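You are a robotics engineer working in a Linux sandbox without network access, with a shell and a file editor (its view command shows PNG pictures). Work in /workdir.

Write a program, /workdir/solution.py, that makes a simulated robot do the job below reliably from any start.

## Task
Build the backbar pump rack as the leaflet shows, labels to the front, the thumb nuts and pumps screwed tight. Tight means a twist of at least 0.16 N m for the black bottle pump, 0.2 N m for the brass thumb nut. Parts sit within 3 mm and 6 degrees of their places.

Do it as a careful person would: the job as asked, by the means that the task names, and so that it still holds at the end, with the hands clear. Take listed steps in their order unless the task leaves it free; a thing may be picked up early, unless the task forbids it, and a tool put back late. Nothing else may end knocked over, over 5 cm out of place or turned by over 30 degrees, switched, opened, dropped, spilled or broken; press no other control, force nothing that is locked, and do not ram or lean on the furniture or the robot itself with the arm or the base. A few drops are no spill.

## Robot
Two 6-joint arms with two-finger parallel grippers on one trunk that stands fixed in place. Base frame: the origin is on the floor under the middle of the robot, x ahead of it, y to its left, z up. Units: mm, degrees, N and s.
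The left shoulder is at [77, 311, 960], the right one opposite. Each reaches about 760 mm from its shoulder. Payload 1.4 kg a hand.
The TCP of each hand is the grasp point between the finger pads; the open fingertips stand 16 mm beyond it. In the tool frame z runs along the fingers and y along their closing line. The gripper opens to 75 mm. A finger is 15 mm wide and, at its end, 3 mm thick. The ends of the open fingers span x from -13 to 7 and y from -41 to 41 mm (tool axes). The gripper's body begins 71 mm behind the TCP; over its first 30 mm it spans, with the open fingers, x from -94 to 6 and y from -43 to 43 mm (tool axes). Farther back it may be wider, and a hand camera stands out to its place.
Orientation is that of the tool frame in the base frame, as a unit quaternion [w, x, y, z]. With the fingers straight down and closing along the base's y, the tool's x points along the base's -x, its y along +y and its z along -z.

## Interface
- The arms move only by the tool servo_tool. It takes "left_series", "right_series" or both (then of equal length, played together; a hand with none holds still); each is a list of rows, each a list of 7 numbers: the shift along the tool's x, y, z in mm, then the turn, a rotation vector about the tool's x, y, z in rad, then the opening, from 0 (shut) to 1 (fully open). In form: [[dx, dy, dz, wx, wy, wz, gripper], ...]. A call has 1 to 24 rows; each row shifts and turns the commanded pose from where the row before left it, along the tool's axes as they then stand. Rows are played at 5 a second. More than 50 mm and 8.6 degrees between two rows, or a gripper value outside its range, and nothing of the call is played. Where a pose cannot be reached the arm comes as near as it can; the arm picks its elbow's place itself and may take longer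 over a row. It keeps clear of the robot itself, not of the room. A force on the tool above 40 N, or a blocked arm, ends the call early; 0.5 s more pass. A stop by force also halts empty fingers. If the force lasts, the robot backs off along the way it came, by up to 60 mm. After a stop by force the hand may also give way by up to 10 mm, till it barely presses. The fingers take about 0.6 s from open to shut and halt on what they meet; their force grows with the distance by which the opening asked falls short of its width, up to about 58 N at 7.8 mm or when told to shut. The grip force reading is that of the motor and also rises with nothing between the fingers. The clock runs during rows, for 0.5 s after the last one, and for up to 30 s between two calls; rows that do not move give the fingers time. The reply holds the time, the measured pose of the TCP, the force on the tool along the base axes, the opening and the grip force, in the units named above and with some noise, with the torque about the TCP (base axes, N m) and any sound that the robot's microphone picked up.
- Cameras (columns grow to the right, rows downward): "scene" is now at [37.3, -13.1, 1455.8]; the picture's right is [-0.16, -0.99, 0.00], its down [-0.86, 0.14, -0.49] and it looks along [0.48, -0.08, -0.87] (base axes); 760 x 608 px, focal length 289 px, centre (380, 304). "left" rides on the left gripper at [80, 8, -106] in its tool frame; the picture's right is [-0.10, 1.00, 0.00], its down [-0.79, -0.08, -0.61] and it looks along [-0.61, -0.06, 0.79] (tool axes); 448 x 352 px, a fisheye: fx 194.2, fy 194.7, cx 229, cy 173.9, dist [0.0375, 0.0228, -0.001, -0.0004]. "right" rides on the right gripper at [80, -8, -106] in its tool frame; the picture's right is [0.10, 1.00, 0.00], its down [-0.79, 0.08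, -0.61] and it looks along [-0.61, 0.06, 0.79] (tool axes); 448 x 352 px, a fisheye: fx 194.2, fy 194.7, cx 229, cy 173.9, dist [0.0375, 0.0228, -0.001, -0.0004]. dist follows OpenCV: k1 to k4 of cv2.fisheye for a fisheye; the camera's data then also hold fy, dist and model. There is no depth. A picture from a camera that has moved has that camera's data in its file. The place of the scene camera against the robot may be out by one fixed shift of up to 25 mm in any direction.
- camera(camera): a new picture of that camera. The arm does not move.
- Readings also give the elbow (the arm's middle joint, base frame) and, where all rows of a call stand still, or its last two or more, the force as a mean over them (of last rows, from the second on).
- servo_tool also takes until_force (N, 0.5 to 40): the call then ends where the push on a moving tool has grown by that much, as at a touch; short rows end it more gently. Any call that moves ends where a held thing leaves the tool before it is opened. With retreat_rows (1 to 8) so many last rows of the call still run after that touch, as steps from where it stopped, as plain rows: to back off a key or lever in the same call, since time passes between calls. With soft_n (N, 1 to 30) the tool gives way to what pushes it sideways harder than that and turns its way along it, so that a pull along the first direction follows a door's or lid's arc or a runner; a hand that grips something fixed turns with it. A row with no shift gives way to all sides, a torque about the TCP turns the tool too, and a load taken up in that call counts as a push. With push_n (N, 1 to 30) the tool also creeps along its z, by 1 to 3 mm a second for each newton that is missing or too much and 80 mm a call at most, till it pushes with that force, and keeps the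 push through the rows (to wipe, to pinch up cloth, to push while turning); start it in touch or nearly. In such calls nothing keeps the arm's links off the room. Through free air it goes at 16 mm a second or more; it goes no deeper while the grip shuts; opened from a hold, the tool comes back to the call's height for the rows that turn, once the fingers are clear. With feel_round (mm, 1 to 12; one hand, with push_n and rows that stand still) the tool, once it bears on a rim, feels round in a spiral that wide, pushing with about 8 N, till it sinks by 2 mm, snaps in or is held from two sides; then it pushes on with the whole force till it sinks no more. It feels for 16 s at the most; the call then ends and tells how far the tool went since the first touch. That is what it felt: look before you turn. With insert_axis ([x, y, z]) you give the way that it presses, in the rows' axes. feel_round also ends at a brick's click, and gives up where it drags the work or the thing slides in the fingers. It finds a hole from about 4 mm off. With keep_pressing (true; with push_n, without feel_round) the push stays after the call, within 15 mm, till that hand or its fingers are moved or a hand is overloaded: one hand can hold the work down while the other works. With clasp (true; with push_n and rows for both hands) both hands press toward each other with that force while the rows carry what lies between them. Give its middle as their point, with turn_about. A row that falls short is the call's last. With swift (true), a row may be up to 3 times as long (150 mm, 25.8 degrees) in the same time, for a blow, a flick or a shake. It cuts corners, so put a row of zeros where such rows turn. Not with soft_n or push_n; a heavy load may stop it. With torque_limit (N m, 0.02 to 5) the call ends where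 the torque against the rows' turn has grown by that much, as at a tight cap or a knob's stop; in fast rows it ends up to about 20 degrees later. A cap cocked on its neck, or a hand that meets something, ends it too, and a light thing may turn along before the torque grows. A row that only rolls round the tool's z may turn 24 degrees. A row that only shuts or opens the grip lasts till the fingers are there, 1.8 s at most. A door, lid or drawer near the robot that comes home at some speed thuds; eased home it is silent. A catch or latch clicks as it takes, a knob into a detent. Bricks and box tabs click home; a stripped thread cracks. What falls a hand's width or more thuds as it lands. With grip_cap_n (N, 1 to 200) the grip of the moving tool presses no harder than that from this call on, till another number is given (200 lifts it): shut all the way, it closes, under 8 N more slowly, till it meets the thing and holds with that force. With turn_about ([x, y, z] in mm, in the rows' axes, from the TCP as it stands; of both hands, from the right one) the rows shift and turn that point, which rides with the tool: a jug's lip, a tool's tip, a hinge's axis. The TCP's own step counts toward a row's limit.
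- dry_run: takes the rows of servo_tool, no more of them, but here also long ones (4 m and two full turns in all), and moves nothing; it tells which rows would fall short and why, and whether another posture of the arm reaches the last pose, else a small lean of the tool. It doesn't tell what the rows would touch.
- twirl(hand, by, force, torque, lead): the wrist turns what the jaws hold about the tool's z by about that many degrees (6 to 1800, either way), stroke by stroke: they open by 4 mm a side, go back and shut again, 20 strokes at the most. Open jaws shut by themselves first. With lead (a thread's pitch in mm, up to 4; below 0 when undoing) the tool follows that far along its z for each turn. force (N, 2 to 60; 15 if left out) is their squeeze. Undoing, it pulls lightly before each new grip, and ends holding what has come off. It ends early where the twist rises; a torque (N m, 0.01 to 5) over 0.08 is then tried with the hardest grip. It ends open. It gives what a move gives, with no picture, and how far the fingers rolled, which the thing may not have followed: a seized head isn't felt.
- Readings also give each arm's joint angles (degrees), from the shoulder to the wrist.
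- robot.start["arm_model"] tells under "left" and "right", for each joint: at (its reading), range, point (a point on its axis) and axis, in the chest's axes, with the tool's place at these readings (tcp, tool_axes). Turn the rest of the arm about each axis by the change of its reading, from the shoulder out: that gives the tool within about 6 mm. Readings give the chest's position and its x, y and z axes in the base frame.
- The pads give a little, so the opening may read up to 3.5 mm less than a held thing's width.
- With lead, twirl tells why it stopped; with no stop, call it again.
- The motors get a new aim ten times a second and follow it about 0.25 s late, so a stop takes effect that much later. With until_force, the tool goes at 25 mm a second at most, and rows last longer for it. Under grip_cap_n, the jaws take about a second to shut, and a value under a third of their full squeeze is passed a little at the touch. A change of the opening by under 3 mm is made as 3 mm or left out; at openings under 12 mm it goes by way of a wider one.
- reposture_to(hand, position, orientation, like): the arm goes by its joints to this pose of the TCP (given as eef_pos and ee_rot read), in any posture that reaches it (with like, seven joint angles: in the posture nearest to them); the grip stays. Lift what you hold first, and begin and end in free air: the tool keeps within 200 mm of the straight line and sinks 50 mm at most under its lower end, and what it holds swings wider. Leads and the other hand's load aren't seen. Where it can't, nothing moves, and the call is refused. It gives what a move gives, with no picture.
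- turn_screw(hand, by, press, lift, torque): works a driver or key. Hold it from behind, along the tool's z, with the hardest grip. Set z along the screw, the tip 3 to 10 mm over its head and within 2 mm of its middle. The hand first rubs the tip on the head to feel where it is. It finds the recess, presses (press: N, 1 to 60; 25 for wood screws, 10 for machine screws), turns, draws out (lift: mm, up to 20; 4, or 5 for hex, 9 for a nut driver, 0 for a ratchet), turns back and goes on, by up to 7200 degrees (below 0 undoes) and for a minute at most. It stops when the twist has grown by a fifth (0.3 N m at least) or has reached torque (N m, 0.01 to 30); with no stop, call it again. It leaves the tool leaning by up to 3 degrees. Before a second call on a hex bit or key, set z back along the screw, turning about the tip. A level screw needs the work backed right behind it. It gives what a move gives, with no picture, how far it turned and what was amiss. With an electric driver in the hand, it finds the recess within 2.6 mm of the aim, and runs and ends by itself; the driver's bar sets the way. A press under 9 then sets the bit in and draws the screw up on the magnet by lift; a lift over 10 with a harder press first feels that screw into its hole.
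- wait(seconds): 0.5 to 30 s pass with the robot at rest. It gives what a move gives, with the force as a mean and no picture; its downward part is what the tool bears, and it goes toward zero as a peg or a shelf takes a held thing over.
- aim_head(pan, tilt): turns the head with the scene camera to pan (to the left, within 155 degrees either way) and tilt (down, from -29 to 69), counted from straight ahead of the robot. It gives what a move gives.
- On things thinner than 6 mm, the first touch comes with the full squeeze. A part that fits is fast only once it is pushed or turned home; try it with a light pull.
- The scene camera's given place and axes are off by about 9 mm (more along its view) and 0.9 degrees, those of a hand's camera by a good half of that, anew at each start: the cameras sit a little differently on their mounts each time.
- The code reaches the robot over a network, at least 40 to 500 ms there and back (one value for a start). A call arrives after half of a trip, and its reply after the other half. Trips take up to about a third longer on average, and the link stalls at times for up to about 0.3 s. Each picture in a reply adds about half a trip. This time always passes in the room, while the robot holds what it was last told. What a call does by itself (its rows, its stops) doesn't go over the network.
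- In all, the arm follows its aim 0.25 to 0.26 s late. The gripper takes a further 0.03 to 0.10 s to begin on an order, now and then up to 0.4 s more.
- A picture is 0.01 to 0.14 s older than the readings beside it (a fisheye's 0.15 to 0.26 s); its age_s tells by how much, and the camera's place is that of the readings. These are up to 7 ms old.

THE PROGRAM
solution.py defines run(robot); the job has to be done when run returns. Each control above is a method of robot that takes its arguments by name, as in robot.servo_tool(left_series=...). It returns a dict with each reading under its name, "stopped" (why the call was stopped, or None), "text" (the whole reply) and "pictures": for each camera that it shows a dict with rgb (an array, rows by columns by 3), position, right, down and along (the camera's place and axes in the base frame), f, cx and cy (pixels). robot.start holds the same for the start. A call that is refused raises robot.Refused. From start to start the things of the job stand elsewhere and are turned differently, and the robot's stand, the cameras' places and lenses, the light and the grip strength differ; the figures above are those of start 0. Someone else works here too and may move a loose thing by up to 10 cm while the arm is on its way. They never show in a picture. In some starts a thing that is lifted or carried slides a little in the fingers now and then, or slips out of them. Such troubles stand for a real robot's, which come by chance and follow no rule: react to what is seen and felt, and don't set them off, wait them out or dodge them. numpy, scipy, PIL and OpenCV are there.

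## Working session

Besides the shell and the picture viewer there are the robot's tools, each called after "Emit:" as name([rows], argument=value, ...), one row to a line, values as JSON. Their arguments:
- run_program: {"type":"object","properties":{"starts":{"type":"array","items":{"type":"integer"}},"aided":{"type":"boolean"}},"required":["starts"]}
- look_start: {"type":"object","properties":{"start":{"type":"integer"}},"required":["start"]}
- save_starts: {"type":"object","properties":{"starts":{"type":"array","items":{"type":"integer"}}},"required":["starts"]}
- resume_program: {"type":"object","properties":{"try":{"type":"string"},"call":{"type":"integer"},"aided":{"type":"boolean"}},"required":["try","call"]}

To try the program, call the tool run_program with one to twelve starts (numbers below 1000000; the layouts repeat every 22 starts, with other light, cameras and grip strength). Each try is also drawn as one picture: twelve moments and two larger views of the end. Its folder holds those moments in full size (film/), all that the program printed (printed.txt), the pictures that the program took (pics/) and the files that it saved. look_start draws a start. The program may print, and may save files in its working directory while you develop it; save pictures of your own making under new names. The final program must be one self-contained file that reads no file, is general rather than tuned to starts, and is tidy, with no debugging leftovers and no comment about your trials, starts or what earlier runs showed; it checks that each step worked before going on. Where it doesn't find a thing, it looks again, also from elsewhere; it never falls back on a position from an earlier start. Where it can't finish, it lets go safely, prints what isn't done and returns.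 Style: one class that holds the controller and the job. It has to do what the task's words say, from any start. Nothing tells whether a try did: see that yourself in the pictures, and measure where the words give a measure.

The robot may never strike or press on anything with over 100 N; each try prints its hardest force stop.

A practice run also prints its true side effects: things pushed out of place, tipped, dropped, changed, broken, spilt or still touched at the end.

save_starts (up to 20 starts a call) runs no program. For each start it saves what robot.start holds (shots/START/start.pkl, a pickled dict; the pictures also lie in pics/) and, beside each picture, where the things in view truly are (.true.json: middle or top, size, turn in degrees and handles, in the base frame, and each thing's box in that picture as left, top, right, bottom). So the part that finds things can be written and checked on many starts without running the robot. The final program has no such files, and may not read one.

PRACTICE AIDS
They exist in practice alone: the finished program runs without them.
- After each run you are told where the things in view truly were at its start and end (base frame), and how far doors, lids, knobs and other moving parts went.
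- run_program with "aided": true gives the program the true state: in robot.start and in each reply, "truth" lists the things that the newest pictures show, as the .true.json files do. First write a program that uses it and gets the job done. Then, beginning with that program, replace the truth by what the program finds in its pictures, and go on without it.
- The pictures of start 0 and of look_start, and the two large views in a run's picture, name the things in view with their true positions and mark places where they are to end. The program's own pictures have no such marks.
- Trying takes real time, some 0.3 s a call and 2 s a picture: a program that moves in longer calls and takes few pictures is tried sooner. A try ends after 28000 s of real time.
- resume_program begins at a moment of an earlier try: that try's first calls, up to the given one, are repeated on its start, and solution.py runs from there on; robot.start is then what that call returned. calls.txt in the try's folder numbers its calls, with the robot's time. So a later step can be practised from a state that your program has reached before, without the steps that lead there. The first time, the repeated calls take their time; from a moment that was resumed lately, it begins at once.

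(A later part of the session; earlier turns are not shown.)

```bash
cd /workdir && cat src/30_shapes.py src/40_fitting.py
```

```text
# ------------------------------------------------------------------ shapes

PRINTED = -1e-6  # in place of a radius: the edge of something printed on its first face


class Shape:
    """Convex solids for hiding and bumping, and samples along the edges for fitting.

    A sample is a point, its edge's direction, the two faces that meet there and the edge's radius.
    """

    def __init__(self, colour=None):
        self.colour, self.samples, self.wires = colour, np.zeros((0, 13)), []
        self.solids, self.bounds, self.skin = np.zeros((0, 10, 4)), np.zeros((0, 2, 3)), np.zeros((0, 3))

    @staticmethod
    def count(length):
        return int(np.ceil(1.3 * np.sqrt(length)))

    def solid(self, corners):
        corners = np.array(corners, float)
        planes = np.unique(ConvexHull(corners).equations.round(4) * [1, 1, 1, -1] + 0.0, axis=0)
        self.solids = np.r_[self.solids, np.resize(planes, (1, 10, 4))]
        self.bounds = np.r_[self.bounds, [[corners.min(0), corners.max(0)]]]
        touches = np.abs(corners @ planes[:, :3].T - planes[:, 3]) < 0.1
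        lines = [np.linspace(corners[a], corners[b], 2 + int(np.linalg.norm(corners[a] - corners[b]) / 8))[1:-1]
                 for a, b in np.argwhere(np.triu(touches.astype(int) @ touches.T, 1) >= 2)]
        self.wires.append(np.concatenate([corners] + lines))
        self.skin = np.concatenate(self.wires)
        return self

    def block(self, *spans):
        return self.solid(list(itertools.product(*spans)))

    def prism(self, x, y, zs, radius):
        ring = apply(turn(2, np.arange(8) * 45.0 + 22.5), 1.04 * radius * X)
        return self.solid(np.r_[ring + [x, y, zs[0]], ring + [x, y, zs[1]]])

    def edge(self, points, direction, face, other, radius=0.0):
        columns = np.broadcast_arrays(points, direction, face, other)
        self.samples = np.r_[self.samples, np.c_[np.hstack(columns), np.full(len(points), radius)]]
        return self

    def line(self, start, end, face, other, radius=0.0):
        start, end = np.asarray(start, float), np.asarray(end, float)
        count = self.count(np.linalg.norm(end - start))
        points = start + (np.arange(count)[:, None] + 0.5) / count * (end - start)
        return self.edge(points, unit(end - start), face, other, radius)

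    def outline(self, *spans, radius=0.0, corner=0.0, sense=1, axes=(0, 1, 2), ends=(0, 1)):
        """Edges of a box; radius rounds them all, corner the upright ones; sense -1 makes it a recess."""
        spans = np.array(spans, float)
        for axis in axes:
            i, j = (axis + 1) % 3, (axis + 2) % 3
            rounding, short = (max(radius, corner), radius) if axis == 2 else (radius, max(radius, corner))
            for a, b in itertools.product((0, 1), repeat=2):
                if axis == 2 or (a if i == 2 else b) in ends:
                    faces = np.eye(3)[[i, j]] * [[2 * a - 1], [2 * b - 1]]
                    middle = spans[[i, j], [a, b]] @ np.abs(faces) - rounding * faces.sum(0)
                    start, end = middle + np.outer(spans[axis] + [short, -short], np.eye(3)[axis])
                    self.line(start, end, *(faces * [sense, sense, 1]), rounding)
        return self

    def box(self, *spans, **rounding):
        return self.block(*spans).outline(*spans, **rounding)

    def recess(self, xs, ys, top):
        return self.outline(xs, ys, (top, top), sense=-1, axes=(0, 1), ends=(1,))

    def rim(self, x, y, z, radius, face=1, sense=1):
        out = apply(turn(2, np.linspace(0, 360, 2 * self.count(6 * radius), endpoint=False)), X)
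        return self.edge([x, y, z] + radius * out, np.cross(Z, out), face * Z, sense * out)

    def rod(self, x, y, zs, radius, rims=(0, 1)):
        for way in (1, -1):
            self.line(*[[x, y, z] for z in zs[::way]], 0 * Z, 0 * Z, radius)
        for end in rims:
            self.rim(x, y, zs[end], radius, 2 * end - 1)
        return self.prism(x, y, zs, radius)


class Part:
    """A thing with a shape and a pose."""

    def __init__(self, name, shape, pose):
        self.name, self.shape, self.pose = name, shape, pose

    def planes(self, grown=0.0):
        planes = self.shape.solids.copy()
        planes[..., :3] = planes[..., :3] @ self.pose[:3, :3].T
        planes[..., 3] += planes[..., :3] @ self.pose[:3, 3] + grown
        return planes


def about(middle, size):
    return middle - size / 2, middle + size / 2


# The parts' frames lie under their middles, with the axes of the rack when they are in place:
# x to the back, y to the left, z up.
COLOURS = ("purple", "orange", "green")
PITCH, POST_Y = 72.0, 123.0
POCKET_X, PAN_X, SLOT_X = 42.3, -23.0, -66.3
BASE_TOP, BLOCK_TOP, RAIL_TOP, POST_TOP, STUD_TOP = 6.9, 28.2, 18.8, 108.1, 122.0
NECK_TOP, PLATE, TUBE, COLLAR_SEAT = 122.6, 4.6, 96.0, 117.5
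STAND_TOP, STAND_PITCH, REST_TOP, HOLDER_FLOOR = 103.0, 75.0, 14.0, 5.0
LEAFLET_LEAN, TABLE_SKIN = 30.0, 4.2


def rack_shape():
    shape = Shape("grey").box((-75, 75), (-135, 135), (0, BASE_TOP))
    shape.box(about(POCKET_X, 60.4), about(0, 208.2), (BASE_TOP, BLOCK_TOP))
    shape.box(about(SLOT_X + 0.2, 16.2), about(0, 207.8), (BASE_TOP, RAIL_TOP))
    for y in (-PITCH, 0, PITCH):
        shape.recess(about(POCKET_X, 49.5), about(y, 49.5), BLOCK_TOP)
        shape.recess(about(SLOT_X, 6.4), about(y, 51.3), RAIL_TOP)
    for side in (-1, 1):
        shape.rod(POCKET_X, side * POST_Y, (BASE_TOP, POST_TOP), 7, rims=(1,))
        shape.rod(POCKET_X, side * POST_Y, (POST_TOP, STUD_TOP), 2.3, rims=(1,))
        for x, y in ((28.6, 85), (-28.6, 85), (0, 104.1)):
            shape.prism(PAN_X + x, side * y, (BASE_TOP, 15.7), 2.5)
    return shape


def bottle_shape(colour):
    shape = Shape(colour).box(about(0, 46.4), about(0, 46.4), (0, 96.9), radius=3.5)
    for side in (-1, 1):
        corners = [(side * 23.4, y, z) for y, z in ((-18, 33.5), (18, 33.5), (18, 83.8), (-18, 83.8))]
        for start, end, inward in zip(corners, corners[1:] + corners[:1], (Z, -Y, -Z, Y)):
            shape.line(start, end, side * X, inward, PRINTED)
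    return shape.rod(0, 0, (99.3, NECK_TOP), 11.3, rims=(1,)).rim(0, 0, NECK_TOP, 9.6, sense=-1)


def keeper_shape():
    shape = Shape("grey").box(about(0, 40), about(0, 270), (0, PLATE))
    for y, radius in ((-POST_Y, 3.4), (-PITCH, 13.2), (0, 13.2), (PITCH, 13.2), (POST_Y, 3.4)):
        shape.rim(0, y, PLATE, radius, sense=-1)
    return shape


def pump_shape():
    shape = Shape("black").rod(0, 0, (0, 17.8), 16).rod(0, 0, (19.5, 24.2), 9, rims=(1,))
    shape.rod(0, 0, (24.2, 33.4), 4.5, rims=()).rod(0, 0, (33.4, 42), 11.3)
    return shape.box((-27.7, -11), about(0, 7.6), (35.3, 41.6), radius=1).prism(0, 0, (-TUBE, 0), 2)


def pan_shape():
    shape = Shape("black").outline(about(0, 48.6), about(0, 199), (0, 15.6), radius=1, corner=3)
    for side in (-1, 1):
        shape.block(about(side * 23, 2.6), about(0, 199), (0, 15.6))
        shape.block(about(0, 48.6), about(side * 98.2, 2.6), (0, 15.6))
    return shape.block(about(0, 46), about(0, 196), (0, 2))


def grate_shape():
    shape = Shape("grey").outline(about(0, 39.8), about(0, 187.6), (10.1, 10.1), axes=(0, 1), ends=(1,))
    return shape.block(about(0, 39.8), about(0, 187.6), (0, 10.1)).rod(0, 0, (10.1, 24.7), 6.2)


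def stand_shape():
    shape = Shape("wood").box(about(0, 226), about(0, 46), (STAND_TOP - 5, STAND_TOP))
    for side in (-1, 1):
        shape.block(about(side * 110, 6), about(0, 46), (0, STAND_TOP - 5))
    return shape


def leaflet_shape():
    shape, tip = Shape("white").outline((0, 0), about(0, 421), (3, 306), axes=(1, 2)), turn(1, LEAFLET_LEAN)
    shape.samples[:, :12] = (shape.samples[:, :12].reshape(-1, 3) @ tip[:3, :3].T).reshape(-1, 12)
    return shape.solid([(x, y, z) for x, z in ((0, 0), (153, 265), (160, 265), (160, 0)) for y in (-210, 210)])


SHAPES = {"rack": rack_shape(), "keeper": keeper_shape(), "pump": pump_shape(), "pan": pan_shape(),
          "grate": grate_shape(), "stand": stand_shape(), "leaflet": leaflet_shape(),
          "nut": Shape("brass").rod(0, 0, (5, 13), 12.9).rod(0, 0, (0, 5), 7, rims=(0,)).rim(0, 0, 13, 3.05, sense=-1),
          "holder": Shape("wood").box(about(0, 32), about(0, 224), (0, 16)),
          "rest": Shape("wood").block((-23, 23), (-107, -93), (0, REST_TOP)).block((-23, 23), (93, 107), (0, REST_TOP)),
          **{f"{colour} bottle": bottle_shape(colour) for colour in COLOURS},
          **{f"{colour} tag": Shape(colour).box(about(0, 4.6), about(0, 49.6), (0, 36)) for colour in COLOURS}}
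TABLE = Part("table", Shape().block((-260, 380), about(0, 900), (-40, TABLE_SKIN)), np.eye(4))


@functools.lru_cache(maxsize=200)
def gripper_shape(opening, margin=0.0):
    """Fingers, body, wrist and camera in the tool's frame; all but the fingers are grown by margin."""
    shape = Shape("black")
    sections = ((16, -4, 7, 2.5), (-12, -26, 7.5, 7), (-68, -78, 8, 29))  # z, least and most x, thickness
    for side in (-1, 1):
        for pair in (sections[:2], sections[1:]):
            shape.solid([(x, side * (opening / 2 + y), z) for z, *xs, thick in pair for x in xs for y in (0, thick)])
    grown = np.array([-margin, margin])
    shape.block(*(np.array([(-94, 6), (-46, 46), (-100, -65)]) + grown))
    shape.block(*(np.array([(-75, -13), (-31, 31), (-220, -100)]) + grown))
    if margin:
        shape.block(*(np.array([(-13, 78), (-14, 14), (-130, -116)]) + grown))
        cube = list(itertools.product(*(np.array([(-12, 12), (-20, 20), (-12, 12)]) + grown)))
        shape.solid(apply(shift(87, 0, -116) @ turn(1, -37.6), cube))
    return shape


def finger_outline():
    """The silhouette of the open fingers and the wrist, as the hand's own camera sees it."""
    shape = Shape("black")
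    outer = np.array([(7.15, 39.6, 14), (7.35, 44.2, -12.75), (8, 58.8, -49.7)])
    inner = np.array([(-4.85, 37.1, 13), (-16.5, 37.3, 0.95), (-51.6, 39.35, -40)])
    for side in (-1, 1):
        for corners, facing in ((outer, side), (inner, -side)):
            for start, end in zip(corners, corners[1:]):
                shape.line(start * [1, side, 1], end * [1, side, 1], X, facing * Y)
        shape.line((7.15, side * 37.5, 13.8), (7.15, side * 38.5, 13.8), X, Z)
        shape.line(*[(-43.1, 0, z) for z in (-95, -125)[::side]], 0 * Z, 0 * Z, 28.2)
    return shape


def depth_in(points, planes):
    """The least distance of points from solids; it is negative inside one."""
    if not len(points) or not len(planes):
        return np.inf
    flat = planes.transpose(1, 0, 2).reshape(-1, 4).astype(np.float32)
    return float((flat[:, :3] @ points.T.astype(np.float32) - flat[:, 3:]).reshape(10, -1).max(0).min())


def clearance(moving, poses, obstacles, enough=25.0, floor=True):
    """For each pose of the tool, the gap between parts that ride with it and the table or the obstacles."""
    skin = np.concatenate([apply(p.pose, p.shape.skin) for p in moving])
    planes = np.concatenate([p.planes() for p in moving])
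    others = np.concatenate([apply(p.pose, p.shape.skin) for p in obstacles])
    solids = np.concatenate([p.planes() for p in obstacles])
    middle = np.concatenate([apply(p.pose, p.shape.bounds.mean(1)) for p in obstacles])
    half = np.concatenate([np.ptp(p.shape.bounds, axis=1) / 2 @ np.abs(p.pose[:3, :3]).T for p in obstacles]) + enough
    low, high, gaps = skin.min(0) - enough, skin.max(0) + enough, []
    for pose in poses:
        points, local = apply(pose, skin), apply(inverse(pose), others)
        near = np.all((middle + half > points.min(0)) & (middle - half < points.max(0)), 1)
        top = (middle + half)[near, 2].max(initial=0)
        gaps.append(min(enough, points[:, 2].min() if floor else enough, depth_in(points[points[:, 2] < top], solids[near]),
                        depth_in(local[np.all((local > low) & (local < high), 1)], planes)))
    return np.array(gaps)


# ------------------------------------------------------------------ fitting shapes to pictures

BLOOM = 0.58  # pixels by which a bright face eats into a black one


def ramp(value, start, end):
    return np.clip((value - start) / (end - start), 0, 1)


def likeness(rgb, colour):
    """How well pixels go with a colour, from 0 to 1."""
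    red, green, blue = np.moveaxis(np.log(rgb.astype(np.float32) + 6), -1, 0)
    warm, cool = red - green, blue - green
    if colour == "purple":
        return ramp(cool, -0.05, 0.25) * ramp(warm, 0.08, 0.22)
    if colour == "green":
        return ramp(warm, 0.0, -0.25) * ramp(cool, -0.1, -0.25)
    if colour == "orange":
        return ramp(warm - cool, 0.72, 1.0) * ramp(warm, 0.27, 0.35)
    if colour == "brass":
        return np.maximum(ramp(cool + 1.5 * warm, -0.1, -0.3) * ramp(warm, -0.15, -0.05), 0.5 * ramp(green, 5.4, 5.5))
    if colour == "wood":
        return ramp(warm - cool, 0.25, 0.45)
    grey = ramp(np.hypot(warm, cool), 0.3, 0.17)
    if colour == "black":
        return ramp(green, 4.9, 4.4) * np.maximum(grey, ramp(green, 4.1, 3.6))
    return grey * (ramp(green, 4.3, 4.9) if colour == "white" else ramp(green, 3.7, 4.2))


def hidden(points, eye, planes, own=False):
    """Whether solids lie between points and the eye; own solids don't hide what lies in them."""
    if not len(planes) or not len(points):
        return np.zeros(len(points), bool)
    flat = planes.reshape(-1, 4).astype(np.float32)
    outside = points.astype(np.float32) @ flat[:, :3].T - flat[:, 3]
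    rate = unit(eye - points).astype(np.float32) @ flat[:, :3].T
    meet = (-outside / np.where(np.abs(rate) < 1e-6, 1e-6, rate)).reshape(len(points), *planes.shape[:2])
    entering = (rate <= -1e-6).reshape(meet.shape)
    enter, leave = np.where(entering, meet, -1e6).max(2), np.where(entering, 1e6, meet).min(2)
    distance = np.linalg.norm(eye - points, axis=1, keepdims=True)
    return np.any((enter < leave) & ((enter if own else leave) > 0.8) & (enter < distance) & (leave < distance), 1)


def contour(part, view, blockers):
    """The part's edges that the view should show: points, pixels, outward pixel normals, pixels per mm."""
    samples, eye = part.shape.samples, view.pose[:3, 3]
    direction, face, other = (samples[:, i:i + 3] @ part.pose[:3, :3].T for i in (3, 6, 9))
    axis, radius = apply(part.pose, samples[:, :3]), samples[:, 12]
    out = unit(np.cross(direction, eye - axis))
    out *= np.where(np.sum(out * (face * (radius[:, None] >= 0) + other), 1, keepdims=True) < 0, -1, 1)
    facing = [np.sum(f * unit(eye - axis - radius[:, None] * f), 1) for f in (face, other)]
    shows = np.select([radius > 0, radius < 0], [facing[0] * facing[1] <= 0, facing[0] > 0.25], np.maximum(*facing) > 0.05)
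    slope = np.clip(radius / np.linalg.norm(np.cross(direction, eye - axis), axis=1), 0, 0.9)[:, None]
    toward = unit(eye - axis - direction * np.sum(direction * (eye - axis), 1, keepdims=True))
    points = axis + radius[:, None] * (out * np.sqrt(1 - slope ** 2) + toward * slope)
    pixels = view.project(points)
    index = np.flatnonzero(shows & view.inside(pixels))
    index = index[~hidden(points[index], eye, part.planes(-0.3), own=True)]
    others = [b.planes(-0.3) for b in blockers if b is not part] + [view.blind]
    index = index[~hidden(points[index], eye, np.concatenate(others))]
    points, pixels = points[index], pixels[index]
    motion = np.stack([view.project(points + 0.05 * e) - pixels for e in np.eye(3)], -1) / 0.05
    along = np.einsum("nij,nj->ni", motion, direction[index])
    normal = unit(along[:, ::-1] * [1, -1])
    gain = np.einsum("ni,nij->nj", normal, motion)
    sign = np.where(np.sum(gain * out[index], 1, keepdims=True) < 0, -1, 1)
    return index, points, pixels, normal * sign, gain * sign


def edge_strength(view, pixels, normal, reach, colour):
    """How much of an edge there is at half-pixel steps across each sample."""
    steps = np.arange(-2 * reach - 4, 2 * reach + 5)[None, :, None] / 2
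    across = (pixels[:, None] + steps * normal[:, None]).astype(np.float32)
    along = (normal[:, None, ::-1] * [1, -1]).astype(np.float32)
    rgb = view.rgb.astype(np.float32)
    profile = sum(cv2.remap(rgb, across + k * along, None, cv2.INTER_CUBIC, borderMode=cv2.BORDER_REPLICATE)
                  for k in (-1.1, 0, 1.1)).clip(0) / 3
    slope = 2 * np.sqrt(np.mean(ndimage.gaussian_filter1d(profile, 1.1, axis=1, order=1) ** 2, 2))[:, 4:-4]
    peak = np.ones(slope.shape, bool)
    peak[:, [0, -1]] = False
    peak[:, 1:-1] = (slope[:, 1:-1] >= slope[:, :-2]) & (slope[:, 1:-1] > slope[:, 2:])
    before, after = np.roll(slope, 1, 1), np.roll(slope, -1, 1)
    place = steps[:, 4:-4, 0] + 0.25 * (before - after) / np.minimum(before + after - 2 * slope, -1e-6)
    light = profile.mean(2) + 1
    place += BLOOM * (light[:, 7:-1] - light[:, 1:-7]) / (light[:, 7:-1] + light[:, 1:-7])
    gate = likeness(profile, colour) if colour else np.ones(light.shape)
    gate = (0.15 + 0.85 * np.maximum(gate[:, 1:-7], gate[:, 2:-6])) * view.inside(across[:, 4:-4])
    return np.where(peak, place, 0), peak * gate * slope ** 2 / (slope ** 2 + 7 ** 2) * (slope > 2.5)


def fit(loose, parts, views, blockers=(), rounds=3):
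    """Moves what is loose till the parts' edges lie on those in the views.

    loose lists groups as (parts or views, the frame they move in, spread of that twist).
    Gives for each part the share and the number of its samples that were found, and the twists' doubt.
    """
    spread = np.concatenate([group[2] for group in loose]) + 1e-4
    state, random = np.zeros(len(spread)), np.random.default_rng(0)
    for stage in range(rounds):
        sights = [(part, view, *contour(part, view, list(parts) + list(blockers))) for part in parts for view in views]
        sights = [s for s in sights if len(s[2])]
        if not sights:
            return np.zeros(len(parts)), np.zeros(len(parts)), spread
        slope = np.concatenate([np.hstack([
            (any(part is m for m in members) - any(view is m for m in members))
            * np.c_[gain @ frame[:3, :3], np.radians(np.cross(points - frame[:3, 3], gain)) @ frame[:3, :3]]
            for members, frame, _ in loose]) for part, view, _, points, _, _, gain in sights])
        width = np.percentile(np.linalg.norm(slope * spread, axis=1), 80) if stage == 0 else 0
        reach = int(np.clip(2.5 * width + 3, 3 if stage > 1 else 5, 40))
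        place, strength = map(np.concatenate, zip(*[
            edge_strength(view, pixels, normal, reach, part.shape.colour) for part, view, _, _, pixels, normal, _ in sights]))
        step = search(slope, strength, spread, width, random) if width > 0.8 else np.zeros(len(spread))
        for blur in (1.2, 1.0, 0.8, 0.6, 0.5, 0.5):
            miss = place - (slope @ step)[:, None]
            belief = strength * np.exp(-0.5 * (miss / blur) ** 2)
            best = belief.argmax(1)[:, None]
            weight, miss = (np.take_along_axis(a, best, 1)[:, 0] for a in (belief, miss))
            normal = slope.T @ (weight[:, None] * slope) + np.diag(spread ** -2)
            step += np.linalg.solve(normal, slope.T @ (weight * miss) - (state + step) / spread ** 2)
        state += step
        for (members, frame, _), twist in zip(loose, step.reshape(-1, 6)):
            for member in members:
                member.pose = frame @ from_twist(twist) @ inverse(frame) @ member.pose
    owner = np.concatenate([np.full(len(s[2]), [p is s[0] for p in parts].index(True)) for s in sights])
    found = np.bincount(owner, (strength * (np.abs(place - (slope @ step)[:, None]) < 0.9)).max(1), len(parts))
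    return found / np.maximum(np.bincount(owner, minlength=len(parts)), 1), found, np.sqrt(np.diag(np.linalg.inv(normal)))


def search(slope, strength, spread, width, random):
    """The step that puts most samples on edges, by drawing ever closer round the best so far."""
    rows = random.permutation(len(slope))[:400]
    slope, strength, middle = slope[rows], strength[rows], strength.shape[1] // 2
    steps, scale = random.normal(size=(1500, len(spread))) * spread, 1.0
    while True:
        blur = max(0.7, 0.3 * width * scale)
        table = strength.copy()
        for k in range(1, int(5 * blur)):
            near = strength[:, k:], strength[:, :-k]
            for into, source in zip((table[:, :-k], table[:, k:]), near):
                np.maximum(into, source * np.exp(-0.125 * (k / blur) ** 2), out=into)
        table[:, [0, -1]] = table.mean(1, keepdims=True)
        column = np.clip(np.rint(2 * steps @ slope.T).astype(int) + middle, 0, 2 * middle)
        score = table[np.arange(len(rows)), column].sum(1) - np.sum((steps / spread) ** 2, 1) * len(rows) / 400
        best = steps[np.argsort(-score)[:25]]
        if width * scale < 0.5:
            return best[0]
        scale *= 0.55
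        steps = np.r_[best, np.repeat(best, 24, 0) + random.normal(size=(600, len(spread))) * spread * scale * 0.5]


def grid(*axes):
    return np.array(list(itertools.product(*map(np.atleast_1d, axes))), float)


@functools.cache
def template(shape):
    """Points within a shape, and points in a band round it, by which to know it from above."""
    if shape is SHAPES["rack"]:
        along, across = np.linspace(-128, 128, 14), np.linspace(-68, 68, 7)
        return grid(across, along, 8), np.r_[grid(across, (-146, 146), 8), grid((-88, 110), along, 8)]
    if shape is SHAPES["leaflet"]:
        tip, heights = turn(1, LEAFLET_LEAN), (30, 90, 150, 280)
        return (apply(tip, grid(0, np.linspace(-198, 198, 9), heights)),
                apply(tip, np.r_[grid(0, (-224, 224), heights), grid(0, np.linspace(-198, 198, 6), 325)]))
    random = np.random.default_rng(0)
    bounds = shape.bounds[shape.bounds[:, 1, 2] > 1]
    low, high = bounds[:, 0].min(0), bounds[:, 1].max(0)
    flat = high[2] < 30
    points = random.uniform(low - [10, 10, 0], high + [10, 10, 0], (6000, 3))
    points[:, 2] = min(high[2], 12) - 1 if flat else np.clip(np.round(points[:, 2] / 15) * 15, 15, high[2] - 4)
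    outside = (points @ shape.solids[..., :3].transpose(0, 2, 1) - shape.solids[:, None, :, 3]).max(2).min(0)
    within = np.all((points[:, :2] > low[:2]) & (points[:, :2] < high[:2]), 1)
    return points[within if flat else outside < 0][:80], points[~within & (outside > 3)][:80]


def guesses(views, shape, height, known, middle, reach, yaws, count=4, cell=4):
    """The likeliest upright poses of a shape at a height, by its colour in what the known parts leave of the views."""
    inner, outer = (points + height * Z for points in template(shape))
    margin = int(np.linalg.norm(np.r_[inner, outer][:, :2], axis=1).max() / cell) + 2
    size = (2 * np.asarray(reach) / cell).astype(int) + 1
    xs, ys = (middle[i] - reach[i] + cell * np.arange(-margin, size[i] + margin) for i in (0, 1))
    masks = [(likeness(view.rgb, shape.colour), view.open_sight(known)) for view in views]

    @functools.cache
    def level(z):
        cells = np.stack(np.broadcast_arrays(xs[:, None], ys, z), -1).astype(np.float32)
        total, weights = 0.01, 0.1
        for view, (like, clear) in zip(views, masks):
            pixels = view.project(cells).astype(np.float32)
            weight = cv2.remap(clear, pixels, None, cv2.INTER_NEAREST) * 1e5 / np.sum((cells - view.pose[:3, 3]) ** 2, -1)
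            total, weights = total + weight * cv2.remap(like, pixels, None, cv2.INTER_LINEAR), weights + weight
        return (total / weights).astype(np.float32)

    def mean_at(points):
        cells = np.rint(points[:, :2] / cell).astype(int) + margin
        return sum(level(round(z))[i:i + size[0], j:j + size[1]] for (i, j), z in zip(cells, points[:, 2])) / len(points)

    score = np.array([mean_at(apply(turn(2, yaw), inner)) - mean_at(apply(turn(2, yaw), outer)) for yaw in yaws])
    found, apart = [], int(24 / cell)
    for _ in range(count):
        k, i, j = np.unravel_index(score.argmax(), score.shape)
        found.append((score[k, i, j], flat_pose(xs[i + margin], ys[j + margin], height, yaws[k])))
        score[:, max(i - apart, 0):i + apart + 1, max(j - apart, 0):j + apart + 1] = -1
    return found
```

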